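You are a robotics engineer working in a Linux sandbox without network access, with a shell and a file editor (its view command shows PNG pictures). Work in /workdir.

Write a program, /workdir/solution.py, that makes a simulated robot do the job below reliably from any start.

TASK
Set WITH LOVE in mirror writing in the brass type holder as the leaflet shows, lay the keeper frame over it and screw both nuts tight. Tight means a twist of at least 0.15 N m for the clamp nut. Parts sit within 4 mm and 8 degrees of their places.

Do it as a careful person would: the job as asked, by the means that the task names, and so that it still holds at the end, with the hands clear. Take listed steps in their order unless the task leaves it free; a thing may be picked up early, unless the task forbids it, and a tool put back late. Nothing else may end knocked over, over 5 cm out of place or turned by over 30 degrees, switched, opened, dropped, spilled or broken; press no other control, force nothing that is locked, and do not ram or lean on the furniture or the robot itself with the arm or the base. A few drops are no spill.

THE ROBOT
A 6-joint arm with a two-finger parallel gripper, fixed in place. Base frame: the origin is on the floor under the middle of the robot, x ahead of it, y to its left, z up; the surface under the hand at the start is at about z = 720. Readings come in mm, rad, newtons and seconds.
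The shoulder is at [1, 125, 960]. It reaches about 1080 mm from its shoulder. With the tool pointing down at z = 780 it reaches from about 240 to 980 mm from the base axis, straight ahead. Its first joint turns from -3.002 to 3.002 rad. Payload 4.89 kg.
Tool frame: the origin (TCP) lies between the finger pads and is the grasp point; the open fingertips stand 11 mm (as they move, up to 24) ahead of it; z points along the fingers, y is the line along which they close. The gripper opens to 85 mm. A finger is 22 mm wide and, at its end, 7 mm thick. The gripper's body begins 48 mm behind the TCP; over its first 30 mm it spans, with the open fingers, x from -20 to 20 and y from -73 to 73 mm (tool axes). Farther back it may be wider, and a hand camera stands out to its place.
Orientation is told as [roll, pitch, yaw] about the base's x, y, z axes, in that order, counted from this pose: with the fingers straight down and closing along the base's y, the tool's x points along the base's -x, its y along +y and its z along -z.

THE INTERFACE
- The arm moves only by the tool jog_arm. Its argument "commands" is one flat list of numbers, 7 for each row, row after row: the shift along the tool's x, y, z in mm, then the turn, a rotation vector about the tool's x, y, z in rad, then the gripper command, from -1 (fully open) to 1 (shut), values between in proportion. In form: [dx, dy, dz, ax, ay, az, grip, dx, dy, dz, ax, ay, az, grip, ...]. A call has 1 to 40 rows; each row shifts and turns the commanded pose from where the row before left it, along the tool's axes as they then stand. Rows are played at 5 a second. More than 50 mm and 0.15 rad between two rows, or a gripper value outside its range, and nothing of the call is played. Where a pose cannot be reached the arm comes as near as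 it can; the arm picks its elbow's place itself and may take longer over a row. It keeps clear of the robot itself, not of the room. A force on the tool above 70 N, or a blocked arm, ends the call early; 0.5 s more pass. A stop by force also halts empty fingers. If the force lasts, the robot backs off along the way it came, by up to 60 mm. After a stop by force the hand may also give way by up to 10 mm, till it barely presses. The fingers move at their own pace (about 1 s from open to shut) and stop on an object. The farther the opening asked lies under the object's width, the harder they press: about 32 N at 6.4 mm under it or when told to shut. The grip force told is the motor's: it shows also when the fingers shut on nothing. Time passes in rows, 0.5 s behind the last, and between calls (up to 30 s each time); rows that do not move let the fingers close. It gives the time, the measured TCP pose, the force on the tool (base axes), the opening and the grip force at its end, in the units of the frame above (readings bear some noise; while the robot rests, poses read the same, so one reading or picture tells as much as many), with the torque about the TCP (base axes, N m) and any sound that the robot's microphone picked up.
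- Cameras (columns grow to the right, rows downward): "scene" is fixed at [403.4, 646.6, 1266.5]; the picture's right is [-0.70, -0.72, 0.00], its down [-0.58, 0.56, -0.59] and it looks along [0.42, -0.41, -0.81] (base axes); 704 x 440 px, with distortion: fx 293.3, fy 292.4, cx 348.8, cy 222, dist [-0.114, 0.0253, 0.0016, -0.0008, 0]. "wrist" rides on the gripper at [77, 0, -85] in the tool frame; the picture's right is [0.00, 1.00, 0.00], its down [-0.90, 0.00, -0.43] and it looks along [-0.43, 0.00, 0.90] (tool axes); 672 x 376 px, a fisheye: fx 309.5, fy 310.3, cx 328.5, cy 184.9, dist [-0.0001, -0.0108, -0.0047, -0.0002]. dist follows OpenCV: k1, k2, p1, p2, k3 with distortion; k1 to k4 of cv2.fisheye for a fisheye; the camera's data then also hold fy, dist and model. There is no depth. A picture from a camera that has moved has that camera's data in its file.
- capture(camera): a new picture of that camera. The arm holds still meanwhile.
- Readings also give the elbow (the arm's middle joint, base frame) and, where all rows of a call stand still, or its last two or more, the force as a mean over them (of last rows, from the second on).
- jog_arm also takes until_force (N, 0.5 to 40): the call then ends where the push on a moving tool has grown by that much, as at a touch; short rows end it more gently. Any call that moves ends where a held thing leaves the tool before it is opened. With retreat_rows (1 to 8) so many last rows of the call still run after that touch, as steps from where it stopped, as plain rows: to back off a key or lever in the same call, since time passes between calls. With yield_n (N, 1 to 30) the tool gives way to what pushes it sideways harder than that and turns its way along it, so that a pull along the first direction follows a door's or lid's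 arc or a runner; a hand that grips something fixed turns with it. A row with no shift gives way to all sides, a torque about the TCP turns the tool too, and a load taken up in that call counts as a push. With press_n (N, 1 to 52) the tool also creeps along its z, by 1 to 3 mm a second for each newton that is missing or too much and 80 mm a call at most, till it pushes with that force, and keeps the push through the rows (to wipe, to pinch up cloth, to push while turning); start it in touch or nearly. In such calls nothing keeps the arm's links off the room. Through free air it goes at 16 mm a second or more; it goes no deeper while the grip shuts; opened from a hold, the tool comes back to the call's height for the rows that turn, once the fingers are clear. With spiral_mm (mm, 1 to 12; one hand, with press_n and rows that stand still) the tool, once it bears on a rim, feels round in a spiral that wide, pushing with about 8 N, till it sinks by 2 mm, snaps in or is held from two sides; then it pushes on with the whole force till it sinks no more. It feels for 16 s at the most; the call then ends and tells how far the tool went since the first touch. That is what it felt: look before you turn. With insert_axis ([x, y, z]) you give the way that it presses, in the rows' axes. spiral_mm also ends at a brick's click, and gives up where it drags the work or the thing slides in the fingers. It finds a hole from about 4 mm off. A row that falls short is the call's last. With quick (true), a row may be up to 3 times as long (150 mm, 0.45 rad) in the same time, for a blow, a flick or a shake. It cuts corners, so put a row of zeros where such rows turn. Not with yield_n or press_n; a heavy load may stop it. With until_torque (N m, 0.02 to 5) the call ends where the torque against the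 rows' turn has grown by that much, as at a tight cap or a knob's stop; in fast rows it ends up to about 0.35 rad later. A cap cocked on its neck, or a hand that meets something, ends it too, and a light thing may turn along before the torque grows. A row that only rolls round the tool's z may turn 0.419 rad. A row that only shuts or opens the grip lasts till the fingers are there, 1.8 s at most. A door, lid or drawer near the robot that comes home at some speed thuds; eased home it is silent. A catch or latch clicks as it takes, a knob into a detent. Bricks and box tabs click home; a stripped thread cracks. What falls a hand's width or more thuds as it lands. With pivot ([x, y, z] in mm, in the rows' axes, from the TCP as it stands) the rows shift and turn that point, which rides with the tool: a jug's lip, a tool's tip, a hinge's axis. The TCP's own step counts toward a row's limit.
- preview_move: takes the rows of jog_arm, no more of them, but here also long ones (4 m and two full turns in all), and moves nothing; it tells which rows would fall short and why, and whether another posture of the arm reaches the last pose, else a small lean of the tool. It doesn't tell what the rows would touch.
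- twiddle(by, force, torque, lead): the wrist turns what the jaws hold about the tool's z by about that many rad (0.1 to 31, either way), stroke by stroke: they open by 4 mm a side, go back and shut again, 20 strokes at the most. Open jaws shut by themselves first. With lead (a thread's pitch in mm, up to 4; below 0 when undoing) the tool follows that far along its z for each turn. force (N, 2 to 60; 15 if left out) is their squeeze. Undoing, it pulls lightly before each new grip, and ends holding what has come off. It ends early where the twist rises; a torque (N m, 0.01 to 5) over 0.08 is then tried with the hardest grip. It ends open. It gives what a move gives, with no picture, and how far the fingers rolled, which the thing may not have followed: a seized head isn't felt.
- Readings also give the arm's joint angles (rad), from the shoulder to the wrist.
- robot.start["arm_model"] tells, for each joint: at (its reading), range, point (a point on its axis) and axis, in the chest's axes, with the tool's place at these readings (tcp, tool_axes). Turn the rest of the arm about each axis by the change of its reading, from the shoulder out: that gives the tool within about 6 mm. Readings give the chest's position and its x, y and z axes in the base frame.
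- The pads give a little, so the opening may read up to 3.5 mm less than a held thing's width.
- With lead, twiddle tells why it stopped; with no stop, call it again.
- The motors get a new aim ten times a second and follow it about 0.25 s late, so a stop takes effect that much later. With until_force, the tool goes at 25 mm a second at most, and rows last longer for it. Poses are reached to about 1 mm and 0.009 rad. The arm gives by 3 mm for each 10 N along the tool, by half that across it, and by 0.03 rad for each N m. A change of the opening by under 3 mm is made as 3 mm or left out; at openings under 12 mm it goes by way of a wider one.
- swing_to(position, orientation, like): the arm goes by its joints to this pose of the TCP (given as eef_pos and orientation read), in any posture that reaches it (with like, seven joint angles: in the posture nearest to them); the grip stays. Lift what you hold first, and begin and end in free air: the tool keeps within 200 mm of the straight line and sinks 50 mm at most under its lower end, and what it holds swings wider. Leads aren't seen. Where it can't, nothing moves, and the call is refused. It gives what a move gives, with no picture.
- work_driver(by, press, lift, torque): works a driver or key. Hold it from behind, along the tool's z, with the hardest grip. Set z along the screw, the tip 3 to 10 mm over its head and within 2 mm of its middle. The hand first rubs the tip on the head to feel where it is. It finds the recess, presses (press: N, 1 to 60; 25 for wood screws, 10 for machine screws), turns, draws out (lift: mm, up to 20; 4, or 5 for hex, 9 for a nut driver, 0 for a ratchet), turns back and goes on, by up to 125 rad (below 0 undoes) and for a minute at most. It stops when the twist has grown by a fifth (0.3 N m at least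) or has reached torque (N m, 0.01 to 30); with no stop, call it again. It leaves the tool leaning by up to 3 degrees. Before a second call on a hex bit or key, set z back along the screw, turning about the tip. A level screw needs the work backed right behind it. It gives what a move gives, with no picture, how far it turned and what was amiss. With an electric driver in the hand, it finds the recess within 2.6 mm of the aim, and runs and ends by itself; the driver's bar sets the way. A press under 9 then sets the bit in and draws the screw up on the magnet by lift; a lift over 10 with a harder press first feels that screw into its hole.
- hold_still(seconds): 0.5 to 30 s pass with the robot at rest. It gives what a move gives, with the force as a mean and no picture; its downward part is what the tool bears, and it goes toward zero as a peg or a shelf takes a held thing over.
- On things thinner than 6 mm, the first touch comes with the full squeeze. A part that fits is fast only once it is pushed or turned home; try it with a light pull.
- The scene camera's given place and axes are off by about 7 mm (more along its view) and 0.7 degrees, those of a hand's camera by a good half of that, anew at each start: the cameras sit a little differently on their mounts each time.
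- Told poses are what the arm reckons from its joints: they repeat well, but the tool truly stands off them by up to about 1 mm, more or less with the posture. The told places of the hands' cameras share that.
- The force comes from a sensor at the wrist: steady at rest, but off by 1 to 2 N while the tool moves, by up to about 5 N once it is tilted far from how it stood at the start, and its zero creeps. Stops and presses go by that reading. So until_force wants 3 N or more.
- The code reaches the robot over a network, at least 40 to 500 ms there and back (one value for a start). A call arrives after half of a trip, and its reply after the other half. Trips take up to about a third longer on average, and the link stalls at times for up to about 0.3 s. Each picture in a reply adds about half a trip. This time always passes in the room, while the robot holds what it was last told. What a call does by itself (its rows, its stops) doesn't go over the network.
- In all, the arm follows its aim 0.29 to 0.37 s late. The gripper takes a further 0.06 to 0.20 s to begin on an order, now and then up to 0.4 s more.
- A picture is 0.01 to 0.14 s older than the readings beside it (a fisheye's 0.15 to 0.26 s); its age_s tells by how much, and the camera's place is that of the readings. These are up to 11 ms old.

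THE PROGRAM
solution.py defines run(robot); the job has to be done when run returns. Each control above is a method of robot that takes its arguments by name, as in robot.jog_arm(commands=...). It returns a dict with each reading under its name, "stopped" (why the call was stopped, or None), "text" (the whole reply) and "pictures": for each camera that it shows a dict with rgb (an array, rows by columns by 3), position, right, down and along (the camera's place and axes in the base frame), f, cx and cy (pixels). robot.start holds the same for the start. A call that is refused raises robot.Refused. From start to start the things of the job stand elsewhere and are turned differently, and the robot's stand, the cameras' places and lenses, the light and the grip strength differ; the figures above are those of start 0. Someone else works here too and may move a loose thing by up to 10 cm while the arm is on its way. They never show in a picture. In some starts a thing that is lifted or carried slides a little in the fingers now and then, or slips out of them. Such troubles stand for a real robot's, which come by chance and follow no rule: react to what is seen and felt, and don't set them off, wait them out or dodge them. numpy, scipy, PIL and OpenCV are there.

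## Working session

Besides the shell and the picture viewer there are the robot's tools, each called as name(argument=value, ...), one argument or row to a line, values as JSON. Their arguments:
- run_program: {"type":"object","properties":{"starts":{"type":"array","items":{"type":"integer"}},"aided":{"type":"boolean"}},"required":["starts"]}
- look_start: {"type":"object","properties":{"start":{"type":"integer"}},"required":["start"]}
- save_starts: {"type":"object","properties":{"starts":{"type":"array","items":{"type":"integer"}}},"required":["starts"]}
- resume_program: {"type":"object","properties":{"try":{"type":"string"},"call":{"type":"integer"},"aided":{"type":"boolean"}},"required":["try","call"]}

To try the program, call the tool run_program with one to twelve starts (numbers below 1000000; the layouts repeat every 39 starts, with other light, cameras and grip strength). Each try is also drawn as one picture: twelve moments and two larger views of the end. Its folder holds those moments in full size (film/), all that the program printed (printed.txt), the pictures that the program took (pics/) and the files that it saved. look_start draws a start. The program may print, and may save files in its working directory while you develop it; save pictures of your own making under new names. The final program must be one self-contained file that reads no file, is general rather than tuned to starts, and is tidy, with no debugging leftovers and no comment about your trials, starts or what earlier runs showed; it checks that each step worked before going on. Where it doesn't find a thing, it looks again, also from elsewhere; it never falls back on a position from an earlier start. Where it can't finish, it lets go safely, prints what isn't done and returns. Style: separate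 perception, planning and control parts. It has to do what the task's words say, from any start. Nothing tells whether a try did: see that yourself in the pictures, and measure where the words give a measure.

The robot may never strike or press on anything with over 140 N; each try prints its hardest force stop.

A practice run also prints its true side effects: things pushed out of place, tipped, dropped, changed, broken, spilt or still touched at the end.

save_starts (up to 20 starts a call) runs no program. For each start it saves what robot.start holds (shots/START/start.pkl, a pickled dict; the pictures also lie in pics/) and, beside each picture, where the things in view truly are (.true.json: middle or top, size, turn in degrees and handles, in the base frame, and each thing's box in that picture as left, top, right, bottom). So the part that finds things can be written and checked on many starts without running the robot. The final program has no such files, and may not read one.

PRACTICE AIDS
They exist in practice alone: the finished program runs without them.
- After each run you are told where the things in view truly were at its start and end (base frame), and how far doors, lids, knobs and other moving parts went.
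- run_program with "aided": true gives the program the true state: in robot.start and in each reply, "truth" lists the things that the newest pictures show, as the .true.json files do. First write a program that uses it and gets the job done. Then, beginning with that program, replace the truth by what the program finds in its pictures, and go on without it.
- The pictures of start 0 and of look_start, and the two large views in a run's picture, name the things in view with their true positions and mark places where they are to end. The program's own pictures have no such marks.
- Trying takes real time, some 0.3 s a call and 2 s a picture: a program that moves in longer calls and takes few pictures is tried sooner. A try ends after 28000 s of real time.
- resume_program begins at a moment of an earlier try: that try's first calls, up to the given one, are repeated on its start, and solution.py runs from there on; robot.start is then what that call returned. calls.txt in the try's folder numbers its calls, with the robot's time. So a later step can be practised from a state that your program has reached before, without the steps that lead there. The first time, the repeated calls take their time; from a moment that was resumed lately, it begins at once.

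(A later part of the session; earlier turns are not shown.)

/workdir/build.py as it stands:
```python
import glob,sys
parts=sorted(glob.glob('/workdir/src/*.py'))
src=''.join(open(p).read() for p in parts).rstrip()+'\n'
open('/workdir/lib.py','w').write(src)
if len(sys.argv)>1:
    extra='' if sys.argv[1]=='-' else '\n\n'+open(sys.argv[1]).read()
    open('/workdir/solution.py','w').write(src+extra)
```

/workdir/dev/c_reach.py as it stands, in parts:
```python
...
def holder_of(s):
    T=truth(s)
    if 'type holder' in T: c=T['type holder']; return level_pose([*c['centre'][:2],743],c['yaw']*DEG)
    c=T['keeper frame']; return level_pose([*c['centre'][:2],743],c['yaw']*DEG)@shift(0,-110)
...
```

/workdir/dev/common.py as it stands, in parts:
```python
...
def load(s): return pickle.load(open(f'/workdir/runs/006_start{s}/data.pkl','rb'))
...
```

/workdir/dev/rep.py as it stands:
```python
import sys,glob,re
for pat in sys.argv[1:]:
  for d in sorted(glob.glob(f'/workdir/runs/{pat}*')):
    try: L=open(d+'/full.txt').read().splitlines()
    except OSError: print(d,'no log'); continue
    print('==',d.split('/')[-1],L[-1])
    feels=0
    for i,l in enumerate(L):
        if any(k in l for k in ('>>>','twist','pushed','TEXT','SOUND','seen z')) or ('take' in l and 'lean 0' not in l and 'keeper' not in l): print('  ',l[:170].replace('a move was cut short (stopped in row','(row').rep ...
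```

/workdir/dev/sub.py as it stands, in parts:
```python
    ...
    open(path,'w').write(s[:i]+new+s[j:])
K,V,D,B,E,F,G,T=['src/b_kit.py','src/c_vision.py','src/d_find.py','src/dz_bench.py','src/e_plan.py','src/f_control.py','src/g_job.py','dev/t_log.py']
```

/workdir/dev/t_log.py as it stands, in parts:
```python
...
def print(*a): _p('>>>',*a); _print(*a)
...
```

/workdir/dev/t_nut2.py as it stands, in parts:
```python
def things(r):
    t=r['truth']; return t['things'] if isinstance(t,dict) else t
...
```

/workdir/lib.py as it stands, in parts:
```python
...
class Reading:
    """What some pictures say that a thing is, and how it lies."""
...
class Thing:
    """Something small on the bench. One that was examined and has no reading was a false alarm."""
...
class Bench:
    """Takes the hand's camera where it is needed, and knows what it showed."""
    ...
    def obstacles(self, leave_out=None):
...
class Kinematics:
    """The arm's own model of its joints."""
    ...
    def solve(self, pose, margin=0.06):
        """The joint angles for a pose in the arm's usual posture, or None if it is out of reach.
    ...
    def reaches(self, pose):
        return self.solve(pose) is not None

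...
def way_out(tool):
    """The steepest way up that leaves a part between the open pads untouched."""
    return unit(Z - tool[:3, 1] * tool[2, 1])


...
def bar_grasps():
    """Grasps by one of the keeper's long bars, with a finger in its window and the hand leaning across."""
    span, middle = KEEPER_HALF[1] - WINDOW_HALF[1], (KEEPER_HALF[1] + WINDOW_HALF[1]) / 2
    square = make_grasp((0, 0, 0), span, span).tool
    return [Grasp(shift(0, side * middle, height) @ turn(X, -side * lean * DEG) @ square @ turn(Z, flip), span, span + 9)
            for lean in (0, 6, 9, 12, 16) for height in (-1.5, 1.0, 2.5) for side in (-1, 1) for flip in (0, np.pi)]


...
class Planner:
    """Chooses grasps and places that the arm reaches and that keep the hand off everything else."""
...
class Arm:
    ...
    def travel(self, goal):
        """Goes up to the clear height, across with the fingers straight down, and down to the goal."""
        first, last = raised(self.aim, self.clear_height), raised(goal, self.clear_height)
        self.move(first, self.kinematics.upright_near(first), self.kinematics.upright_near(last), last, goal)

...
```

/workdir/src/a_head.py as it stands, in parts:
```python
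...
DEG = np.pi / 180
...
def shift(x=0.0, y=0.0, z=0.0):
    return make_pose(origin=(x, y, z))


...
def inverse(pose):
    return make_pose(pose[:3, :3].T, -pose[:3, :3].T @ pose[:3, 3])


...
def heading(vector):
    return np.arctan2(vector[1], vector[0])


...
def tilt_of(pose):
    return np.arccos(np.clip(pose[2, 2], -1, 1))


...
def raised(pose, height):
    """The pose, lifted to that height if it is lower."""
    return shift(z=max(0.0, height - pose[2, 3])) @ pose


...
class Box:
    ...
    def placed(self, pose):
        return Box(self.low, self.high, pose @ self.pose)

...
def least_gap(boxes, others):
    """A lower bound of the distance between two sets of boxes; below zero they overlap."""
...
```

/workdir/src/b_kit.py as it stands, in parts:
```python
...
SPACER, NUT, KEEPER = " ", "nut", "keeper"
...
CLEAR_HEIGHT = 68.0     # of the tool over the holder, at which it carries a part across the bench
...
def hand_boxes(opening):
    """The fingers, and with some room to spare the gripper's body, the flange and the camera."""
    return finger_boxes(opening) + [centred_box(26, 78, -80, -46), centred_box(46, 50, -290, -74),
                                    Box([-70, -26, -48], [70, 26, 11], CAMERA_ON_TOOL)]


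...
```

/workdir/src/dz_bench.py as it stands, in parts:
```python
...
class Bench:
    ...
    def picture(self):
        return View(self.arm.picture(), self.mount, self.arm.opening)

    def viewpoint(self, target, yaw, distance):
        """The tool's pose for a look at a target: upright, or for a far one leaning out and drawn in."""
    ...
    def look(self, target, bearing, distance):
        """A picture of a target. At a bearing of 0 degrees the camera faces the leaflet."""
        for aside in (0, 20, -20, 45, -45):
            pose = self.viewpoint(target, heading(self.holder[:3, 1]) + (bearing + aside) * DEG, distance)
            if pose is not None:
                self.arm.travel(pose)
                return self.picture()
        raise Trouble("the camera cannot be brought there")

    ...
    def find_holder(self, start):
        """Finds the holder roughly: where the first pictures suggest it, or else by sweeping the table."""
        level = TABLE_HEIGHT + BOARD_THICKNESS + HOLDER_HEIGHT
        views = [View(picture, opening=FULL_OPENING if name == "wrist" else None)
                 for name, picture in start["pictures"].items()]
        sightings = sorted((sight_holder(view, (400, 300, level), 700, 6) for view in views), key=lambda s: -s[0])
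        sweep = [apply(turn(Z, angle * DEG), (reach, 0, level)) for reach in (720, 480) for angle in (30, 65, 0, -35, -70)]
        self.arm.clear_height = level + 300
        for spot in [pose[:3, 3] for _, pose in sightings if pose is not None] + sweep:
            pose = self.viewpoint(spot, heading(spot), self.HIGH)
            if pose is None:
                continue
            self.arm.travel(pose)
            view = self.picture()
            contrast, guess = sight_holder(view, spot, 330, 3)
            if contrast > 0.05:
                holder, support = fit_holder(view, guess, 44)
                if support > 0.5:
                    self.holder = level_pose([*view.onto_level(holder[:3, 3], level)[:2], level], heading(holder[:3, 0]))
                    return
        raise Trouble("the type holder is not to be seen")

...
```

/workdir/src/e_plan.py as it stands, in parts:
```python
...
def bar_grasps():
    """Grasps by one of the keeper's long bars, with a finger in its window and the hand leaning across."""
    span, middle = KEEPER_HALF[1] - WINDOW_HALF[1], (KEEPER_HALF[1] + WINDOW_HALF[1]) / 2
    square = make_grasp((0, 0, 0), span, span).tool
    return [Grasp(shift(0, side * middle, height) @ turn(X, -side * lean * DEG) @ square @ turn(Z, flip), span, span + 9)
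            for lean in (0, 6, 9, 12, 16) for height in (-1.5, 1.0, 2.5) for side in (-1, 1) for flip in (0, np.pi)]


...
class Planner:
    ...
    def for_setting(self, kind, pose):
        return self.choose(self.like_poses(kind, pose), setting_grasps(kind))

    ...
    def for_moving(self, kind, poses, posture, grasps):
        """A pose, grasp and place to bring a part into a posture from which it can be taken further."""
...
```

```bash
cd /workdir; cat dev/c_reach.py; cat > dev/c_tmp.py <<'EOF'
from c_reach import *
for s in (5,):
    st=pickle.load(open(f'/workdir/shots/{s}/start.pkl','rb')); K=Kinematics(st); H=holder_of(s)
    b=Bench(None); b.holder=H; b.keeper=H@shift(0,110,-3.5)
    b.things=[Thing(None,Reading(k,H@shift(*p),0,0,0)) for k,p in (('K',(-200,-75,-13)),('N',(-150,-10,-13)),(NUT,(190,70,-1)),(NUT,(-190,70,-1)))]
    pl=Planner(K,H,b.obstacles(KEEPER))
    print(H[:3,3],heading(H[:3,0])/DEG, b.keeper[:3,3], np.hypot(*b.keeper[:2,3]))
    for g in bar_grasps():
        tool=b.keeper@g.tool
        above = shift(*20 * way_out(tool)) @ tool
        hand = [box.placed(pose) for box in hand_boxes(g.opening) for pose in (tool, above)]
        j=K.solve(tool)
        print(np.round(g.tool[:3,3],1),np.round(g.tool[:3,2],2),'%.1f %.1f'%(least_gap(hand,pl.grounds),least_gap(hand,pl.obstacles)),j is not None,K.reaches(raised(above,H[2,3]+CLEAR_HEIGHT)))
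EOF
python3 build.py dev/t_log.py; cd dev; python3 c_tmp.py
```

```text
from common import *
import json
def truth(s):
    out={}
    for f in glob.glob(f'/workdir/shots/{s}/pics/*.true.json'):
        j=json.load(open(f)); T=j['things'] if isinstance(j,dict) else j
        for t in T: out.setdefault(t['name'],t)
    return out
def holder_of(s):
    T=truth(s)
    if 'type holder' in T: c=T['type holder']; return level_pose([*c['centre'][:2],743],c['yaw']*DEG)
    c=T['keeper frame']; return level_pose([*c['centre'][:2],743],c['yaw']*DEG)@shift(0,-110)
if __name__=='__main__':
  for s in list(range(39))+[44,83,122]:
    st=pickle.load(open(f'/workdir/shots/{s}/start.pkl','rb')); K=Kinematics(st); H=holder_of(s)
    def top(x,y):
        z=0
        while z<300 and K.solve(H@shift(x,y,z+5)@FINGERS_DOWN,0.02) is not None: z+=5
        return z
    print(s,'chest',np.round(K.chest[:3,3]),'H',np.round(H[:2,3]),'keeper',top(0,110),'nuts',top(190,70),top(-190,70),'studs',top(86,0),top(-86,0),'corners',top(290,-140),top(-290,-140),top(290,160))
[739.22 527.22 743.  ] -45.0 [817.  605.  739.5] 1016.618905981981
[  0.  -16.4  22.8] [ 0.  0. -1.] 8.1 28.1 False False
[  0.  -16.4  22.8] [ 0.  0. -1.] 8.1 28.1 False False
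[ 0.  16.4 22.8] [ 0.  0. -1.] 4.0 45.1 False False
[ 0.  16.4 22.8] [ 0.  0. -1.] 4.0 45.1 False False
[  0.  -16.4  25.3] [ 0.  0. -1.] 10.6 30.6 False False
[  0.  -16.4  25.3] [ 0.  0. -1.] 10.6 30.6 False False
[ 0.  16.4 25.3] [ 0.  0. -1.] 4.8 46.5 False False
[ 0.  16.4 25.3] [ 0.  0. -1.] 4.8 46.5 False False
[  0.  -16.4  26.8] [ 0.  0. -1.] 12.1 32.1 False False
[  0.  -16.4  26.8] [ 0.  0. -1.] 12.1 32.1 False False
[ 0.  16.4 26.8] [ 0.  0. -1.] 5.4 47.4 False False
[ 0.  16.4 26.8] [ 0.  0. -1.] 5.4 47.4 False False
[  0.  -18.9  22.6] [ 0.    0.1  -0.99] 6.3 21.0 False False
[  0.  -18.9  22.6] [ 0.    0.1  -0.99] 6.3 21.0 False False
[ 0.  18.9 22.6] [ 0.   -0.1  -0.99] -4.0 49.0 False False
[ 0.  18.9 22.6] [ 0.   -0.1  -0.99] -4.0 49.0 False False
[  0.  -18.9  25.1] [ 0.    0.1  -0.99] 8.8 23.5 False False
[  0.  -18.9  25.1] [ 0.    0.1  -0.99] 8.8 23.5 False False
[ 0.  18.9 25.1] [ 0.   -0.1  -0.99] -3.1 49.0 False False
[ 0.  18.9 25.1] [ 0.   -0.1  -0.99] -3.1 49.0 False False
[  0.  -18.9  26.6] [ 0.    0.1  -0.99] 10.3 25.0 False False
[  0.  -18.9  26.6] [ 0.    0.1  -0.99] 10.3 25.0 False False
[ 0.  18.9 26.6] [ 0.   -0.1  -0.99] -2.6 49.0 False False
[ 0.  18.9 26.6] [ 0.   -0.1  -0.99] -2.6 49.0 False False
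[  0.  -20.1  22.5] [ 0.    0.16 -0.99] 5.4 17.4 True True
[  0.  -20.1  22.5] [ 0.    0.16 -0.99] 5.4 17.4 True True
[ 0.  20.1 22.5] [ 0.   -0.16 -0.99] -8.5 49.0 False False
[ 0.  20.1 22.5] [ 0.   -0.16 -0.99] -8.5 49.0 False False
[  0.  -20.1  25. ] [ 0.    0.16 -0.99] 7.9 19.9 True True
[  0.  -20.1  25. ] [ 0.    0.16 -0.99] 7.9 19.9 True True
[ 0.  20.1 25. ] [ 0.   -0.16 -0.99] -7.6 49.0 False False
[ 0.  20.1 25. ] [ 0.   -0.16 -0.99] -7.6 49.0 False False
[  0.  -20.1  26.5] [ 0.    0.16 -0.99] 9.4 21.4 True True
[  0.  -20.1  26.5] [ 0.    0.16 -0.99] 9.4 21.4 True True
[ 0.  20.1 26.5] [ 0.   -0.16 -0.99] -7.1 49.0 False False
[ 0.  20.1 26.5] [ 0.   -0.16 -0.99] -7.1 49.0 False False
[  0.  -21.4  22.2] [ 0.    0.21 -0.98] 4.5 13.6 True True
[  0.  -21.4  22.2] [ 0.    0.21 -0.98] 4.5 13.6 True True
[ 0.  21.4 22.2] [ 0.   -0.21 -0.98] -12.8 49.0 False False
[ 0.  21.4 22.2] [ 0.   -0.21 -0.98] -12.8 49.0 False False
[  0.  -21.4  24.7] [ 0.    0.21 -0.98] 7.0 16.1 True True
[  0.  -21.4  24.7] [ 0.    0.21 -0.98] 7.0 16.1 True True
[ 0.  21.4 24.7] [ 0.   -0.21 -0.98] -11.9 49.0 False False
[ 0.  21.4 24.7] [ 0.   -0.21 -0.98] -11.9 49.0 False False
[  0.  -21.4  26.2] [ 0.    0.21 -0.98] 8.5 17.6 True True
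[  0.  -21.4  26.2] [ 0.    0.21 -0.98] 8.5 17.6 True True
[ 0.  21.4 26.2] [ 0.   -0.21 -0.98] -11.4 49.0 False False
[ 0.  21.4 26.2] [ 0.   -0.21 -0.98] -11.4 49.0 False False
[  0.  -23.   21.8] [ 0.    0.28 -0.96] 3.4 8.6 True True
[  0.  -23.   21.8] [ 0.    0.28 -0.96] 3.4 8.6 True True
[ 0.  23.  21.8] [ 0.   -0.28 -0.96] -18.2 49.0 False False
[ 0.  23.  21.8] [ 0.   -0.28 -0.96] -18.2 49.0 False False
[  0.  -23.   24.3] [ 0.    0.28 -0.96] 5.9 11.1 True True
[  0.  -23.   24.3] [ 0.    0.28 -0.96] 5.9 11.1 True True
[ 0.  23.  24.3] [ 0.   -0.28 -0.96] -17.4 49.0 False False
[ 0.  23.  24.3] [ 0.   -0.28 -0.96] -17.4 49.0 False False
[  0.  -23.   25.8] [ 0.    0.28 -0.96] 7.4 12.6 True True
[  0.  -23.   25.8] [ 0.    0.28 -0.96] 7.4 12.6 True True
[ 0.  23.  25.8] [ 0.   -0.28 -0.96] -16.8 49.0 False False
[ 0.  23.  25.8] [ 0.   -0.28 -0.96] -16.8 49.0 False False
```

```bash
cd /workdir; cat dev/sub.py; python3 - <<'EOF'
import re
p='src/e_plan.py'; s=open(p).read()
s=s.replace("for lean in (0, 6, 9, 12, 16) for height in (-1.5, 1.0, 2.5) for side","for lean in (0, 6, 9, 12, 16) for height in (0.0, 1.5) for side")
open(p,'w').write(s)
p='src/dz_bench.py'; s=open(p).read()
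s=s.replace("""            pose = self.viewpoint(spot, heading(spot), self.HIGH)
            if pose is None:
                continue
            self.arm.travel(pose)
            view = self.picture()
""","""            try:
                view = self.look(spot, 0, self.HIGH)
            except Trouble:
                continue
""")
s=s.replace("""        for aside in (0, 20, -20, 45, -45):
            pose = self.viewpoint(target, heading(self.holder[:3, 1]) + (bearing + aside) * DEG, distance)
""","""        ahead = heading(target if self.holder is None else self.holder[:3, 1])
        for aside in (0, 20, -20, 45, -45):
            pose = self.viewpoint(target, ahead + (bearing + aside) * DEG, distance)
""")
open(p,'w').write(s)
EOF
cat > dev/c_tmp.py <<'EOF'
from c_reach import *
for s in (5,29,8,13,4,27):
    st=pickle.load(open(f'/workdir/shots/{s}/start.pkl','rb')); K=Kinematics(st); H=holder_of(s)
    b=Bench(None); b.holder=H; b.keeper=H@shift(0,110,-3.5)
    b.things=[Thing(None,Reading(k,H@shift(*p),0,0,0)) for k,p in (('K',(-200,-75,-13)),('N',(-150,-10,-13)),(NUT,(190,70,-1)),(NUT,(-190,70,-1)))]
    t=time.time()
    pl=Planner(K,H,b.obstacles(KEEPER))
    c=pl.for_setting(KEEPER,b.keeper)
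    if c is None:
        m=pl.for_moving(KEEPER,[b.keeper],np.eye(4),bar_grasps())
        print(s,'move',m and (m[1].tool[:3,3],180-tilt_of(m[1].tool)/DEG,(inverse(H)@m[2])[:3,3],heading((inverse(H)@m[2])[:3,0])/DEG))
    else: print(s,'keeper direct',c[1].tool[:3,3])
    for th in b.things[2:]:
        c=Planner(K,H,b.obstacles(th)).for_setting(NUT,th.reading.pose)
        print('   nut',c and (180-tilt_of(c[1].tool)/DEG,heading((inverse(H)@c[0])[:3,0])/DEG,c[1].opening))
    print('  %.1fs'%(time.time()-t))
EOF
python3 build.py dev/t_log.py; cd dev; python3 c_tmp.py
```

```text
def sub(path, old, new, count=1):
    path='/workdir/'+path
    s=open(path).read()
    assert old in s, (path, old[:70])
    open(path,'w').write(s.replace(old,new,count))
def between(path, a, b, new):
    path='/workdir/'+path
    s=open(path).read(); i=s.index(a); j=s.index(b,i) if b else len(s)
    open(path,'w').write(s[:i]+new+s[j:])
K,V,D,B,E,F,G,T=['src/b_kit.py','src/c_vision.py','src/d_find.py','src/dz_bench.py','src/e_plan.py','src/f_control.py','src/g_job.py','dev/t_log.py']
5 move (array([  0.  , -20.15,  23.98]), np.float64(8.999999999999972), array([-20., -80., -13.]), np.float64(180.0))
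   nut (np.float64(16.0), np.float64(-135.0), 34)
   nut (np.float64(7.999999999999972), np.float64(-45.0), 34)
  11.6s
29 move (array([  0.  , -20.15,  23.98]), np.float64(8.999999999999972), array([-20., -80., -13.]), np.float64(180.0))
   nut (np.float64(16.0), np.float64(-135.0), 34)
   nut (np.float64(7.999999999999972), np.float64(-45.0), 34)
  11.5s
8 move (array([  0.  , -16.35,  24.28]), np.float64(0.0), array([   0., -100.,  -13.]), np.float64(5.81353709964777e-16))
   nut (np.float64(7.999999999999972), np.float64(-135.0), 34)
   nut (np.float64(0.0), np.float64(5.81353709964777e-16), 34)
  4.1s
13 keeper direct [-20.     0.    21.55]
   nut (np.float64(7.999999999999972), np.float64(180.0), 34)
   nut (np.float64(0.0), np.float64(5.81353709964777e-16), 34)
  1.0s
4 keeper direct [-20.     0.    21.55]
   nut (np.float64(0.0), np.float64(-135.0), 34)
   nut (np.float64(0.0), np.float64(5.81353709964777e-16), 34)
  0.2s
27 keeper direct [-20.     0.    21.55]
   nut (np.float64(0.0), np.float64(-135.0), 34)
   nut (np.float64(0.0), np.float64(5.81353709964777e-16), 34)
  0.3s
```

run_program(
  starts=[5,8,13,23,32,33],
  aided=true,
)

```text
start 5: the program ran to its end; ended at 1263 s after 711 calls; force stops 0; side effects: none; picture: runs/025_start5/film.png
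truly, at the start (base frame, mm): letter w slug middle [701.0, 449.0, 741.0], turned 148.0 degrees; letter i slug middle [702.0, 310.0, 732.0], turned -36.0 degrees; letter t slug middle [732.0, 418.0, 741.0], turned -97.0 degrees; letter h slug middle [525.0, 725.0, 741.0], turned -69.0 degrees; spacer slug middle [824.0, 322.0, 738.0], turned -89.0 degrees; letter l slug middle [583.0, 474.0, 741.0], turned 96.0 degrees; letter o slug middle [532.0, 542.0, 741.0], turned -16.0 degrees; letter v slug middle [817.0, 417.0, 741.0], turned -132.0 degrees; letter e slug middle [655.0, 510.0, 741.0], turned 110.0 degrees; keeper frame middle [817.0, 605.0, 742.0], turned -45.0 degrees; clamp nut middle [654.0, 711.0, 749.0], turned -45.0 degrees; clamp nut middle [923.0, 442.0, 749.0], turned -45.0 degrees
truly, at the end (base frame, mm): letter w slug middle [778.0, 488.0, 749.0], turned -45.0 degrees; letter i slug middle [767.0, 500.0, 749.0], turned 135.0 degrees; letter t slug middle [758.0, 508.0, 749.0], turned -45.0 degrees; letter h slug middle [747.0, 519.0, 749.0], turned 135.0 degrees; spacer slug middle [739.0, 527.0, 746.0], turned -45.0 degrees; letter l slug middle [732.0, 534.0, 749.0], turned -45.0 degrees; letter o slug middle [722.0, 545.0, 749.0], turned 135.0 degrees; letter v slug middle [710.0, 557.0, 749.0], turned -45.0 degrees; letter e slug middle [699.0, 567.0, 749.0], turned -45.0 degrees; keeper frame middle [667.0, 458.0, 732.0], turned -45.0 degrees; clamp nut middle [654.0, 711.0, 749.0], turned -45.0 degrees; clamp nut middle [923.0, 442.0, 749.0], turned -45.0 degrees; type holder middle [740.0, 527.0, 745.0], turned -45.0 degrees; type kit board middle [746.0, 534.0, 733.0], turned -45.0 degrees; letter n slug middle [626.0, 626.0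, 741.0], turned -45.0 degrees; foil type leaflet middle [935.0, 723.0, 853.0], turned -45.0 degrees
Could not yet lay the keeper frame on: the keeper frame is not to be seen.
Could not yet lay the keeper frame on: the keeper frame is not to be seen.
Could not yet lay the keeper frame on: the keeper frame is not to be seen.
Could not yet lay the keeper frame on: a move was cut short (out of reach).
Could not yet lay the keeper frame on: the keeper frame is not to be seen.
Could not yet lay the keeper frame on: the keeper frame is not to be seen.
Could not yet lay the keeper frame on: a move was cut short (out of reach).
Could not yet lay the keeper frame on: the keeper frame is not to be seen.
Not done: lay the keeper frame on; screw the first nut tight; screw the second nut tight

start 8: the program ran to its end; ended at 1350 s after 719 calls; force stops 0; side effects: none; picture: runs/025_start8/film.png
truly, at the start (base frame, mm): letter w slug middle [711.0, 368.0, 741.0], turned -20.0 degrees; letter i slug middle [865.0, 181.0, 741.0], turned -56.0 degrees; letter t slug middle [523.0, 504.0, 741.0], turned 145.0 degrees; letter h slug middle [584.0, 535.0, 741.0], turned 27.0 degrees; spacer slug middle [592.0, 397.0, 738.0], turned 176.0 degrees; letter l slug middle [572.0, 596.0, 741.0], turned -64.0 degrees; letter o slug middle [547.0, 476.0, 741.0], turned 130.0 degrees; letter v slug middle [734.0, 294.0, 741.0], turned 29.0 degrees; letter e slug middle [656.0, 346.0, 741.0], turned -42.0 degrees; keeper frame middle [817.0, 534.0, 742.0], turned -45.0 degrees; clamp nut middle [654.0, 640.0, 749.0], turned -45.0 degrees; clamp nut middle [923.0, 371.0, 749.0], turned -45.0 degrees; type holder middle [739.0, 456.0, 745.0], turned -45.0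 degrees; type kit board middle [746.0, 463.0, 733.0], turned -45.0 degrees; letter k slug middle [544.0, 544.0, 741.0], turned -45.0 degrees
truly, at the end (base frame, mm): letter w slug middle [778.0, 418.0, 749.0], turned -45.0 degrees; letter i slug middle [766.0, 429.0, 749.0], turned -45.0 degrees; letter t slug middle [758.0, 437.0, 749.0], turned -45.0 degrees; letter h slug middle [747.0, 448.0, 749.0], turned 135.0 degrees; spacer slug middle [739.0, 457.0, 746.0], turned 135.0 degrees; letter l slug middle [732.0, 463.0, 749.0], turned -45.0 degrees; letter o slug middle [722.0, 474.0, 749.0], turned 135.0 degrees; letter v slug middle [709.0, 486.0, 749.0], turned -45.0 degrees; letter e slug middle [699.0, 496.0, 749.0], turned -45.0 degrees; keeper frame middle [740.0, 456.0, 746.0], turned -45.0 degrees; clamp nut middle [679.0, 517.0, 756.0], turned 83.0 degrees; clamp nut middle [800.0, 395.0, 756.0], turned -137.0 degrees; letter n slug middle [626.0, 555.0, 741.0], turned -45.0 degrees; type holder middle [739.0, 456.0, 745.0], turned -45.0 degrees; type kit board middle [746.0, 463.0, 733.0], turned -45.0 degrees; letter k slug middle [545.0, 545.0, 741.0], turned -45.0 degrees
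Done.

start 13: the program ran to its end; ended at 1555 s after 780 calls; force stops 0; side effects: none; picture: runs/025_start13/film.png
truly, at the start (base frame, mm): letter w slug middle [688.0, 313.0, 741.0], turned 54.0 degrees; letter i slug middle [614.0, 337.0, 731.0], turned 55.0 degrees; letter t slug middle [722.0, 359.0, 741.0], turned -174.0 degrees; letter h slug middle [468.0, 704.0, 731.0], turned 48.0 degrees; spacer slug middle [782.0, 252.0, 738.0], turned -25.0 degrees; letter l slug middle [471.0, 494.0, 736.0], turned 123.0 degrees; letter o slug middle [634.0, 434.0, 741.0], turned 81.0 degrees; letter v slug middle [829.0, 174.0, 736.0], turned -109.0 degrees; letter e slug middle [742.0, 219.0, 731.0], turned -122.0 degrees; keeper frame middle [781.0, 569.0, 742.0], turned -45.0 degrees; clamp nut middle [619.0, 675.0, 749.0], turned -45.0 degrees; clamp nut middle [887.0, 407.0, 749.0], turned -45.0 degrees; letter k slug middle [509.0, 580.0, 741.0], turned -45.0 degrees; type holder middle [704.0, 491.0, 745.0], turned -45.0 degrees; letter n slug middle [590.0, 590.0, 741.0], turned -45.0 degrees; type kit board middle [711.0, 499.0, 733.0], turned -45.0 degrees
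truly, at the end (base frame, mm): letter w slug middle [742.0, 452.0, 749.0], turned -45.0 degrees; letter i slug middle [730.0, 464.0, 749.0], turned -45.0 degrees; letter t slug middle [722.0, 472.0, 749.0], turned -45.0 degrees; letter h slug middle [711.0, 483.0, 749.0], turned -45.0 degrees; spacer slug middle [703.0, 491.0, 746.0], turned -45.0 degrees; letter l slug middle [696.0, 498.0, 749.0], turned -45.0 degrees; letter o slug middle [686.0, 509.0, 749.0], turned -45.0 degrees; letter v slug middle [674.0, 521.0, 749.0], turned -45.0 degrees; letter e slug middle [664.0, 531.0, 749.0], turned -45.0 degrees; keeper frame middle [704.0, 490.0, 746.0], turned -45.0 degrees; clamp nut middle [643.0, 552.0, 756.0], turned 87.0 degrees; clamp nut middle [764.0, 430.0, 756.0], turned -96.0 degrees; letter n slug middle [591.0, 590.0, 741.0], turned -45.0 degrees; type holder middle [704.0, 491.0, 745.0], turned -45.0 degrees; type kit board middle [711.0, 498.0, 733.0], turned -45.0 degrees; letter k slug middle [509.0, 580.0, 741.0], turned -45.0 degrees
Could not yet set the letter H: the fingers did not close on the letter H.
Done.

start 23: the program ran to its end; ended at 1881 s after 858 calls; force stops 0; side effects: none; picture: runs/025_start23/film.png
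truly, at the start (base frame, mm): letter w slug middle [505.0, 389.0, 741.0], turned 87.0 degrees; letter i slug middle [540.0, 429.0, 741.0], turned 145.0 degrees; letter t slug middle [305.0, 505.0, 727.0], turned -136.0 degrees; letter h slug middle [405.0, 415.0, 736.0], turned -25.0 degrees; spacer slug middle [714.0, 263.0, 738.0], turned 86.0 degrees; letter l slug middle [490.0, 330.0, 731.0], turned 110.0 degrees; letter o slug middle [279.0, 597.0, 732.0], turned 30.0 degrees; letter v slug middle [595.0, 275.0, 741.0], turned -101.0 degrees; letter e slug middle [603.0, 339.0, 741.0], turned 3.0 degrees; keeper frame middle [675.0, 534.0, 742.0], turned -45.0 degrees; clamp nut middle [513.0, 640.0, 749.0], turned -45.0 degrees; clamp nut middle [781.0, 371.0, 749.0], turned -45.0 degrees; letter k slug middle [403.0, 544.0, 741.0], turned -45.0 degrees; letter n slug middle [484.0, 555.0, 741.0], turned -45.0 degrees; type holder middle [598.0, 456.0, 745.0], turned -45.0 degrees
truly, at the end (base frame, mm): letter w slug middle [636.0, 417.0, 749.0], turned -45.0 degrees; letter i slug middle [625.0, 429.0, 749.0], turned 135.0 degrees; letter t slug middle [617.0, 437.0, 749.0], turned -45.0 degrees; letter h slug middle [605.0, 448.0, 749.0], turned 135.0 degrees; spacer slug middle [597.0, 456.0, 746.0], turned -45.0 degrees; letter l slug middle [590.0, 463.0, 749.0], turned -45.0 degrees; letter o slug middle [580.0, 473.0, 749.0], turned -45.0 degrees; letter v slug middle [568.0, 485.0, 749.0], turned -45.0 degrees; letter e slug middle [558.0, 496.0, 749.0], turned -45.0 degrees; keeper frame middle [599.0, 455.0, 746.0], turned -45.0 degrees; clamp nut middle [537.0, 516.0, 756.0], turned 88.0 degrees; clamp nut middle [659.0, 395.0, 756.0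], turned 86.0 degrees; letter n slug middle [484.0, 555.0, 741.0], turned -45.0 degrees; type holder middle [598.0, 455.0, 745.0], turned -45.0 degrees; type kit board middle [605.0, 463.0, 733.0], turned -45.0 degrees; letter k slug middle [403.0, 544.0, 741.0], turned -45.0 degrees
Could not yet set the letter E: a move was cut short (stopped in row 10: the held thing left the tool; the commanded pose is now the measured one).
Done.

start 32: the program ran to its end; ended at 2116 s after 935 calls; force stops 0; side effects: none; picture: runs/025_start32/film.png
truly, at the start (base frame, mm): letter w slug middle [610.0, 203.0, 731.0], turned 31.0 degrees; letter i slug middle [571.0, 250.0, 731.0], turned 141.0 degrees; letter t slug middle [461.0, 346.0, 731.0], turned -146.0 degrees; letter h slug middle [346.0, 654.0, 731.0], turned -143.0 degrees; spacer slug middle [527.0, 290.0, 723.0], turned -99.0 degrees; letter l slug middle [507.0, 449.0, 741.0], turned -128.0 degrees; letter o slug middle [372.0, 430.0, 729.0], turned 34.0 degrees; letter v slug middle [768.0, 170.0, 728.0], turned -11.0 degrees; letter e slug middle [467.0, 402.0, 741.0], turned 82.0 degrees; keeper frame middle [675.0, 534.0, 742.0], turned -45.0 degrees; clamp nut middle [513.0, 640.0, 749.0], turned -45.0 degrees; clamp nut middle [781.0, 371.0, 749.0], turned -45.0 degrees; letter k slug middle [403.0, 544.0, 741.0], turned -45.0 degrees; letter n slug middle [484.0, 555.0, 741.0], turned -45.0 degrees
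truly, at the end (base frame, mm): letter w slug middle [636.0, 418.0, 749.0], turned -45.0 degrees; letter i slug middle [625.0, 429.0, 749.0], turned 135.0 degrees; letter t slug middle [617.0, 437.0, 749.0], turned -45.0 degrees; letter h slug middle [606.0, 448.0, 749.0], turned 135.0 degrees; spacer slug middle [597.0, 457.0, 746.0], turned -45.0 degrees; letter l slug middle [591.0, 464.0, 749.0], turned -45.0 degrees; letter o slug middle [580.0, 474.0, 749.0], turned 135.0 degrees; letter v slug middle [568.0, 487.0, 749.0], turned -45.0 degrees; letter e slug middle [558.0, 497.0, 749.0], turned -45.0 degrees; keeper frame middle [599.0, 456.0, 746.0], turned -45.0 degrees; clamp nut middle [537.0, 517.0, 756.0], turned 89.0 degrees; clamp nut middle [659.0, 395.0, 756.0], turned 89.0 degrees; letter n slug middle [484.0, 555.0, 741.0], turned -45.0 degrees; type holder middle [598.0, 456.0, 745.0], turned -45.0 degrees; type kit board middle [605.0, 463.0, 733.0], turned -45.0 degrees; letter k slug middle [403.0, 545.0, 741.0], turned -45.0 degrees
Could not yet set the letter H: it does not go into the pocket.
Could not yet set the letter O: a move was cut short (stopped in row 4: the held thing left the tool; the commanded pose is now the measured one).
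Could not yet screw the second nut tight: a move was cut short (stopped in row 4: the held thing left the tool; the commanded pose is now the measured one).
Done.

start 33: the program ran to its end; ended at 1780 s after 870 calls; force stops 0; side effects: none; picture: runs/025_start33/film.png
truly, at the start (base frame, mm): letter w slug middle [480.0, 421.0, 741.0], turned 174.0 degrees; letter i slug middle [566.0, 186.0, 724.0], turned -134.0 degrees; letter t slug middle [343.0, 456.0, 741.0], turned -95.0 degrees; letter h slug middle [453.0, 458.0, 741.0], turned 168.0 degrees; spacer slug middle [537.0, 211.0, 728.0], turned -3.0 degrees; letter l slug middle [506.0, 362.0, 741.0], turned -36.0 degrees; letter o slug middle [354.0, 542.0, 741.0], turned 21.0 degrees; letter v slug middle [586.0, 301.0, 741.0], turned 178.0 degrees; letter e slug middle [757.0, 76.0, 732.0], turned 25.0 degrees; keeper frame middle [675.0, 463.0, 742.0], turned -45.0 degrees; clamp nut middle [513.0, 569.0, 749.0], turned -45.0 degrees; clamp nut middle [781.0, 301.0, 749.0], turned -45.0 degrees
truly, at the end (base frame, mm): letter w slug middle [636.0, 347.0, 749.0], turned -45.0 degrees; letter i slug middle [625.0, 358.0, 749.0], turned -45.0 degrees; letter t slug middle [616.0, 366.0, 749.0], turned -45.0 degrees; letter h slug middle [605.0, 377.0, 749.0], turned 135.0 degrees; spacer slug middle [597.0, 385.0, 746.0], turned -45.0 degrees; letter l slug middle [590.0, 392.0, 749.0], turned -45.0 degrees; letter o slug middle [580.0, 403.0, 749.0], turned -45.0 degrees; letter v slug middle [567.0, 415.0, 749.0], turned -45.0 degrees; letter e slug middle [557.0, 425.0, 749.0], turned -45.0 degrees; keeper frame middle [598.0, 384.0, 746.0], turned -45.0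 degrees; clamp nut middle [537.0, 445.0, 756.0], turned 87.0 degrees; clamp nut middle [659.0, 324.0, 756.0], turned 85.0 degrees; letter n slug middle [484.0, 484.0, 741.0], turned -45.0 degrees; type holder middle [598.0, 385.0, 745.0], turned -45.0 degrees; type kit board middle [605.0, 392.0, 733.0], turned -45.0 degrees; letter k slug middle [403.0, 474.0, 741.0], turned -45.0 degrees
Could not yet set the letter W: the letter W left the fingers.
Could not yet set the letter W: a move was cut short (stopped in row 4: the held thing left the tool; the commanded pose is now the measured one).
Could not yet set the letter T: a move was cut short (stopped in row 9: the held thing left the tool; the commanded pose is now the measured one).
Could not yet set the letter E: the fingers did not close on the letter E.
Done.
```

```bash
cd /workdir; python3 dev/rep.py 025; grep -n "keeper" runs/025_start5/full.txt | head -40; ls runs/025_start5/pics | tail -100 | head -30
```

```text
== 025_start13 [780 1555s] cpu 103
   [21 46s] seen z 743.0 felt 743.2
   [148 347s] >>> Could not yet set the letter H: the fingers did not close on the letter H.
   [228 520s]   take 'L' lean 31 open 32 span 20.0
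   [280 637s]   take 'V' lean 25 open 32 span 20.0
   [363 795s]   take 'nut' lean 8 open 34 span 21.6
   [556 1149s]   twist 0.350, F 44 [85.7 -0.1 36.7]
   [770 1539s]   twist 0.335, F 44 [-86.2  -0.1  36.2]
   [780 1555s] >>> Done.
== 025_start23 [858 1881s] cpu 118
   [21 50s] seen z 743.0 felt 743.2
   [121 304s]   take 'T' lean 54 open 32.0 span 20.0
   [174 440s]   take 'H' lean 27 open 32 span 20.0
   [254 626s]   take 'O' lean 54 open 30.0 span 18.0
   [335 811s] >>> Could not yet set the letter E: (row 10: the held thing left the tool).
   [359 871s]   take 'E' lean 54 open 32.0 span 20.0
   [619 1401s]   twist 0.320, F 37 [86.1  0.3 36.1]
   [848 1863s]   twist 0.300, F 37 [-86.    0.2  36. ]
   [858 1881s] >>> Done.
== 025_start32 [935 2116s] cpu 110
   [21 52s] seen z 743.0 felt 744.0
   [182 457s] >>> Could not yet set the letter H: it does not go into the pocket.
   [226 560s]   take ' ' lean 54 open 32.0 span 20.0
   [301 736s]   take 'O' lean 54 open 32.0 span 20.0
   [308 762s] >>> Could not yet set the letter O: (row 4: the held thing left the tool).
   [320 796s]   take 'O' lean 54 open 32.0 span 20.0
   [368 930s]   take 'V' lean 36 open 32.0 span 20.0
   [660 1562s]   twist 0.225, F 26 [85.8 -0.3 36.2]
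   [684 1597s]   twist 0.265, F 26 [86.3 -0.6 36.2]
   [696 1616s]   twist 0.305, F 26 [86.5 -0.3 36.3]
   [720 1669s] >>> Could not yet screw the second nut tight: (row 4: the held thing left the tool
   [925 2097s]   twist 0.300, F 26 [-86.2  -0.2  36.7]
   [935 2116s] >>> Done.
== 025_start33 [870 1780s] cpu 96
   [21 49s] seen z 743.0 felt 743.2
   [72 180s] >>> Could not yet set the letter W: the letter W left the fingers.
   [88 209s] >>> Could not yet set the letter W: (row 4: the held thing left the tool).
   [128 287s]   take 'I' lean 54 open 27.0 span 20.0
   [180 412s] >>> Could not yet set the letter T: (row 9: the held thing left the tool).
   [192 441s]   take 'E' lean 54 open 25.0 span 13.0
   [395 849s] >>> Could not yet set the letter E: the fingers did not close on the letter E.
   [653 1362s]   twist 0.320, F 44 [85.7  0.2 36.5]
   [860 1761s]   twist 0.290, F 44 [-86.3  -0.4  35.8]
   [870 1780s] >>> Done.
== 025_start5 [711 1263s] cpu 132
   [21 46s] seen z 743.0 felt 744.2
   [127 288s]   take 'I' lean 54 open 21.0 span 9.0
   [403 815s] >>> Could not yet lay the keeper frame on: the keeper frame is not to be seen.
   [448 882s] >>> Could not yet lay the keeper frame on: the keeper frame is not to be seen.
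   [493 947s] >>> Could not yet lay the keeper frame on: the keeper frame is not to be seen.
   [529 999s] >>> Could not yet lay the keeper frame on: a move was cut short (out of reach).
   [574 1063s] >>> Could not yet lay the keeper frame on: the keeper frame is not to be seen.
   [619 1128s] >>> Could not yet lay the keeper frame on: the keeper frame is not to be seen.
   [661 1192s] >>> Could not yet lay the keeper frame on: a move was cut short (out of reach).
   [706 1257s] >>> Could not yet lay the keeper frame on: the keeper frame is not to be seen.
   [711 1263s] >>> Not done: lay the keeper frame on; screw the first nut tight; screw the second nut tight
== 025_start8 [719 1350s] cpu 54
   [21 47s] seen z 743.0 felt 743.2
   [315 610s]   take 'nut' lean 8 open 34 span 21.6
   [501 960s]   twist 0.340, F 44 [85.7 -0.3 35.9]
   [709 1334s]   twist 0.330, F 44 [-85.8  -0.2  36.5]
   [719 1350s] >>> Done.
5:[25 53s]     keeperfit [  0.3 111.3  -5.7] T1.7 sup 0.51
6:[31 64s]     keeperfit [  0.3 111.5  -5.6] T1.1 sup 0.53
7:[37 74s]     keeperfit [ -1.5 108.1  -0.1] T0.7 sup 0.47
8:[43 84s]     keeperfit [  0.2 111.6  -5.3] T1.7 sup 0.56
9:[43 84s] keeper [  0.2 111.6  -5.3] 0.0
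96:[343 713s]     keeperfit [  1.3 110.5  -5.4] T2.6 sup 0.49
97:[349 724s]     keeperfit [  1.3 110.9  -5.3] T1.0 sup 0.59
98:[349 724s] keeper [  1.3 110.9  -5.3] 0.7
99:[349 724s]   take 'keeper' lean 10 open 20.3 span 11.3
104:[365 759s]     keeperfit [  -3.3 -101.   -10.8] T0.5 sup 0.49
105:[371 768s]     keeperfit [ -2.7 -53.3  -5.5] T0.1 sup 0.24
106:[377 777s]     keeperfit [ 78.5 -65.3  -0.6] T0.1 sup 0.22
107:[383 786s]     keeperfit [-79.7 -61.7  -0.9] T0.0 sup 0.21
108:[389 794s]     keeperfit [-79.7  -3.2  -7.2] T0.1 sup 0.47
109:[395 802s]     keeperfit [ 214.8 -240.8    6.4] T0.0 sup 0.07
110:[401 812s]     keeperfit [-204.6 -231.     5.9] T0.1 sup 0.07
111:[403 815s] >>> Could not yet lay the keeper frame on: the keeper frame is not to be seen.
112:[410 824s]     keeperfit [ -2.5 -99.6 -15.9] T0.8 sup 0.52
113:[416 833s]     keeperfit [ -2.2 -54.3 -12.6] T0.0 sup 0.25
114:[422 842s]     keeperfit [ 82.9 -65.    5. ] T0.3 sup 0.20
115:[428 852s]     keeperfit [-79.  -59.3  -0.2] T0.0 sup 0.22
116:[434 861s]     keeperfit [-69.7  -3.1  -7.6] T0.0 sup 0.52
117:[440 869s]     keeperfit [ 195.3 -255.     0. ] T0.0 sup 0.05
118:[446 879s]     keeperfit [-324.9   14.6    3.9] T0.1 sup 0.16
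119:[448 882s] >>> Could not yet lay the keeper frame on: the keeper frame is not to be seen.
120:[455 891s]     keeperfit [  -3.1 -101.1  -10.6] T0.6 sup 0.49
121:[461 900s]     keeperfit [ -3.  -55.9  -5.5] T0.2 sup 0.24
122:[467 908s]     keeperfit [ 79.  -58.9   0.5] T0.2 sup 0.21
123:[473 917s]     keeperfit [-79.3 -64.1   5.5] T0.3 sup 0.23
124:[479 925s]     keeperfit [-56.7  -4.6  -0.4] T0.3 sup 0.44
125:[485 934s]     keeperfit [ 198.4 -258.7    5.9] T0.0 sup 0.05
126:[491 943s]     keeperfit [-340.1   -0.7    5.2] T0.2 sup 0.13
127:[493 947s] >>> Could not yet lay the keeper frame on: the keeper frame is not to be seen.
128:[500 956s]     keeperfit [ -2.3 -99.9 -15.4] T1.2 sup 0.50
129:[506 964s]     keeperfit [ -1.6 -52.8  -5.8] T0.0 sup 0.25
130:[512 973s]     keeperfit [ 86.  -57.7  -5.6] T0.1 sup 0.20
131:[518 982s]     keeperfit [-80.  -63.2   0.7] T0.2 sup 0.19
132:[524 990s]     keeperfit [-65.1  -3.4  -6. ] T0.0 sup 0.52
133:[529 999s] >>> Could not yet lay the keeper frame on: a move was cut short (out of reach).
134:[536 1008s]     keeperfit [  -4.6 -101.2  -10.4] T0.3 sup 0.46
655_wrist.json
655_wrist.png
657_wrist.json
657_wrist.png
659_wrist.json
659_wrist.png
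661_wrist.json
661_wrist.png
664_wrist.json
664_wrist.png
666_wrist.json
666_wrist.png
668_wrist.json
668_wrist.png
670_wrist.json
670_wrist.png
672_wrist.json
672_wrist.png
674_wrist.json
674_wrist.png
679_wrist.json
679_wrist.png
681_wrist.json
681_wrist.png
683_wrist.json
683_wrist.png
685_wrist.json
685_wrist.png
687_wrist.json
687_wrist.png
```

View /workdir/runs/025_start5/film.png

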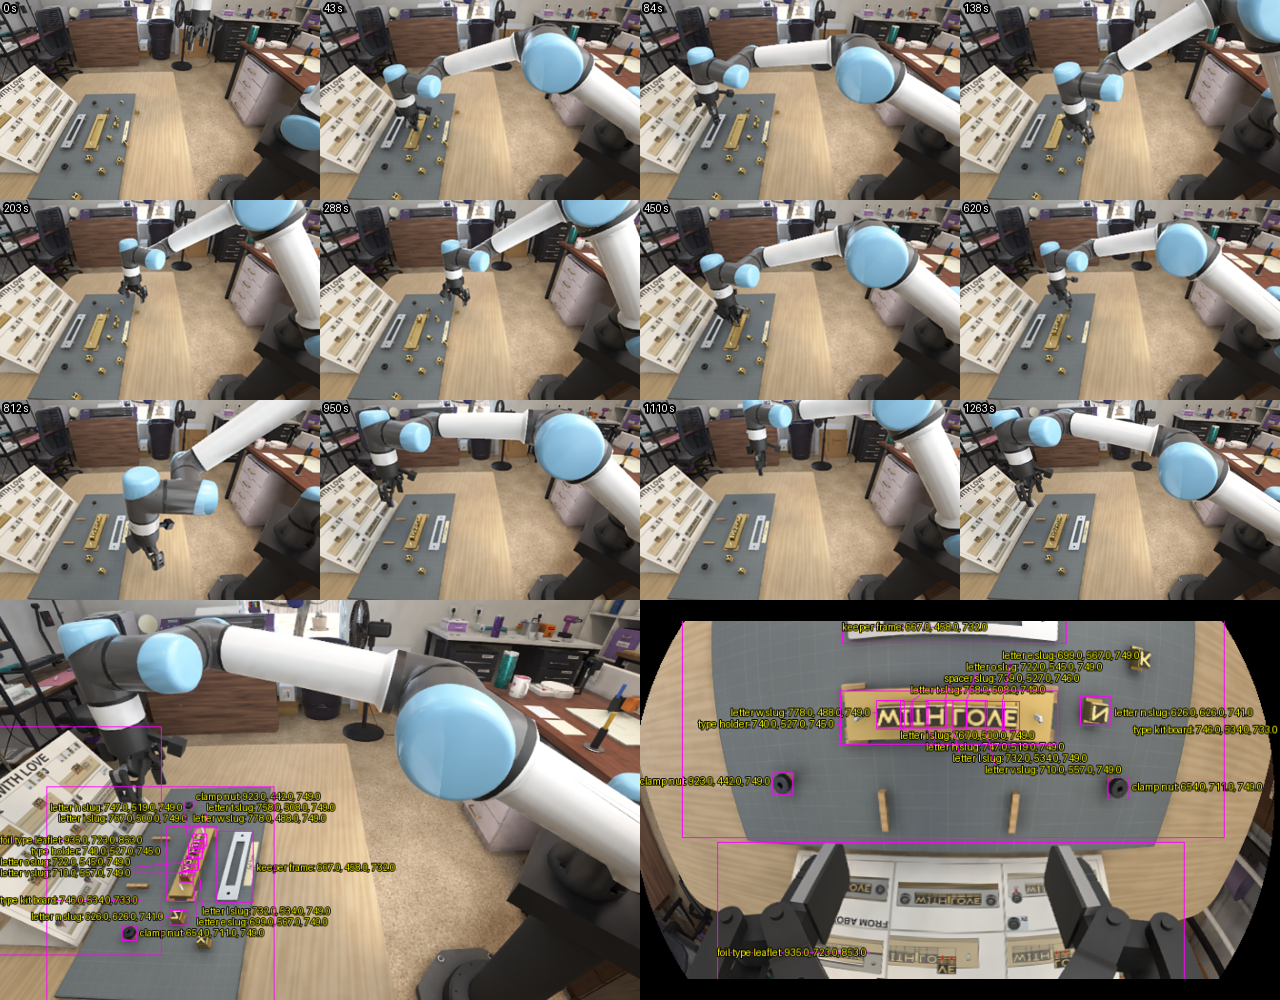

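```bash
cd /workdir; cat dev/common.py; ls runs/025_start5/pics | grep png | sed -n '1,200p' | tr '\n' ' '; grep -n "holder" runs/025_start5/full.txt
```

```text
import sys,pickle,time,glob,json
sys.path.insert(0,'/workdir')
from lib import *
np.set_printoptions(precision=2,suppress=True,linewidth=200)
STARTS=[5,6,12,13,18,19,21,23,32,33,34,35]
def load(s): return pickle.load(open(f'/workdir/runs/006_start{s}/data.pkl','rb'))
def kind_of(name):
    return ' ' if name=='spacer slug' else name.split()[1].upper() if 'slug' in name else None
def draw(view,items,centre=None,half=60,scale=4):
    """items: (shape,pose,colour)"""
    im=np.clip(view.rgb[...,::-1],0,255).astype(np.uint8)
    o=np.zeros(2)
    if centre is not None:
        c=np.round(view.project(np.array([centre],float))[0]).astype(int)
        im=cv2.getRectSubPix(im,(2*half+1,2*half+1),(float(np.clip(c[0],-999,999)),float(np.clip(c[1],-999,999)))); o=c-half
    im=cv2.resize(im,None,fx=scale,fy=scale,interpolation=cv2.INTER_CUBIC)
    for shape,pose,col in items:
        rows=shape.visible(shape.edges,pose,view.eye)
        P=apply(pose,rows[:,:3]); P=P[view.shows(P)]
        for p in (view.project(P)-o+.5)*scale-.5:
            cv2.circle(im,(int(p[0]*4),int(p[1]*4)),4,col,-1,cv2.LINE_AA,2)
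    return im
def montage(ims,cols,out='/workdir/v.png'):
    H=max(i.shape[0] for i in ims);W=max(i.shape[1] for i in ims)
    M=np.zeros(((len(ims)+cols-1)//cols*H,cols*W,3),np.uint8)
    for k,i in enumerate(ims): M[k//cols*H:k//cols*H+i.shape[0],k%cols*W:k%cols*W+i.shape[1]]=i
    cv2.imwrite(out,M)
def label(im,text):
    cv2.putText(im,text,(3,14),0,0.45,(0,0,0),3); cv2.putText(im,text,(3,14),0,0.45,(255,255,255),1); return im
def pic(run,n):
    f=glob.glob(f'/workdir/runs/{run}/pics/{n:03d}_wrist.png')[0]
    j=json.load(open(f[:-3]+'json')); j={k:(np.array(v) if isinstance(v,list) else v) for k,v in j.items()}
    j['rgb']=cv2.imread(f)[...,::-1]; return j
def pics(run): return sorted(int(f.split('/')[-1].split('_')[0]) for f in glob.glob(f'/workdir/runs/{run}/pics/*_wrist.png'))
def mount_of(t,r): return make_pose(turn(np.array(r)/1000)[:3,:3],t)
000_scene.png 000_wrist.png 002_wrist.png 005_wrist.png 007_wrist.png 010_wrist.png 013_wrist.png 015_wrist.png 018_wrist.png 020_wrist.png 030_wrist.png 032_wrist.png 035_wrist.png 037_wrist.png 040_wrist.png 042_wrist.png 045_wrist.png 047_wrist.png 050_wrist.png 052_wrist.png 055_wrist.png 057_wrist.png 060_wrist.png 062_wrist.png 064_wrist.png 067_wrist.png 069_wrist.png 072_wrist.png 076_wrist.png 078_wrist.png 081_wrist.png 084_wrist.png 086_wrist.png 089_wrist.png 091_wrist.png 094_wrist.png 096_wrist.png 099_wrist.png 101_wrist.png 104_wrist.png 106_wrist.png 109_wrist.png 111_wrist.png 114_wrist.png 116_wrist.png 119_wrist.png 121_wrist.png 123_wrist.png 135_wrist.png 147_wrist.png 150_wrist.png 152_wrist.png 154_wrist.png 157_wrist.png 173_wrist.png 175_wrist.png 177_wrist.png 179_wrist.png 189_wrist.png 202_wrist.png 205_wrist.png 208_wrist.png 216_wrist.png 227_wrist.png 230_wrist.png 232_wrist.png 242_wrist.png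 254_wrist.png 257_wrist.png 260_wrist.png 268_wrist.png 279_wrist.png 282_wrist.png 284_wrist.png 295_wrist.png 308_wrist.png 311_wrist.png 313_wrist.png 323_wrist.png 334_wrist.png 337_wrist.png 340_wrist.png 348_wrist.png 360_wrist.png 363_wrist.png 365_wrist.png 373_wrist.png 384_wrist.png 387_wrist.png 389_wrist.png 391_wrist.png 393_wrist.png 395_wrist.png 410_wrist.png 412_wrist.png 414_wrist.png 416_wrist.png 418_wrist.png 421_wrist.png 423_wrist.png 425_wrist.png 427_wrist.png 429_wrist.png 431_wrist.png 433_wrist.png 435_wrist.png 437_wrist.png 439_wrist.png 441_wrist.png 443_wrist.png 445_wrist.png 447_wrist.png 450_wrist.png 452_wrist.png 457_wrist.png 459_wrist.png 461_wrist.png 463_wrist.png 465_wrist.png 467_wrist.png 469_wrist.png 471_wrist.png 473_wrist.png 475_wrist.png 477_wrist.png 480_wrist.png 482_wrist.png 484_wrist.png 486_wrist.png 488_wrist.png 490_wrist.png 492_wrist.png 494_wrist.png 496_wrist.png 498_wrist.png 503_wrist.png 505_wrist.png 507_wrist.png 509_wrist.png 511_wrist.png 514_wrist.png 516_wrist.png 518_wrist.png 520_wrist.png 522_wrist.png 524_wrist.png 526_wrist.png 528_wrist.png 530_wrist.png 532_wrist.png 534_wrist.png 536_wrist.png 538_wrist.png 540_wrist.png 542_wrist.png 544_wrist.png 550_wrist.png 552_wrist.png 554_wrist.png 556_wrist.png 558_wrist.png 560_wrist.png 562_wrist.png 564_wrist.png 566_wrist.png 568_wrist.png 570_wrist.png 572_wrist.png 574_wrist.png 576_wrist.png 578_wrist.png 580_wrist.png 587_wrist.png 589_wrist.png 591_wrist.png 593_wrist.png 595_wrist.png 597_wrist.png 599_wrist.png 601_wrist.png 603_wrist.png 605_wrist.png 607_wrist.png 609_wrist.png 611_wrist.png 613_wrist.png 615_wrist.png 617_wrist.png 619_wrist.png 622_wrist.png 624_wrist.png 626_wrist.png 628_wrist.png 633_wrist.png 635_wrist.png 637_wrist.png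 639_wrist.png 641_wrist.png 643_wrist.png 645_wrist.png 1:[2 5s] holder rough [739.4 523.8 743. ] -45.6
4:[21 46s] holder [738.9 526.4 744.1] -44.99 mount [2.1 1.4 3.2] [ 0.7  3.8 -7.1]
```

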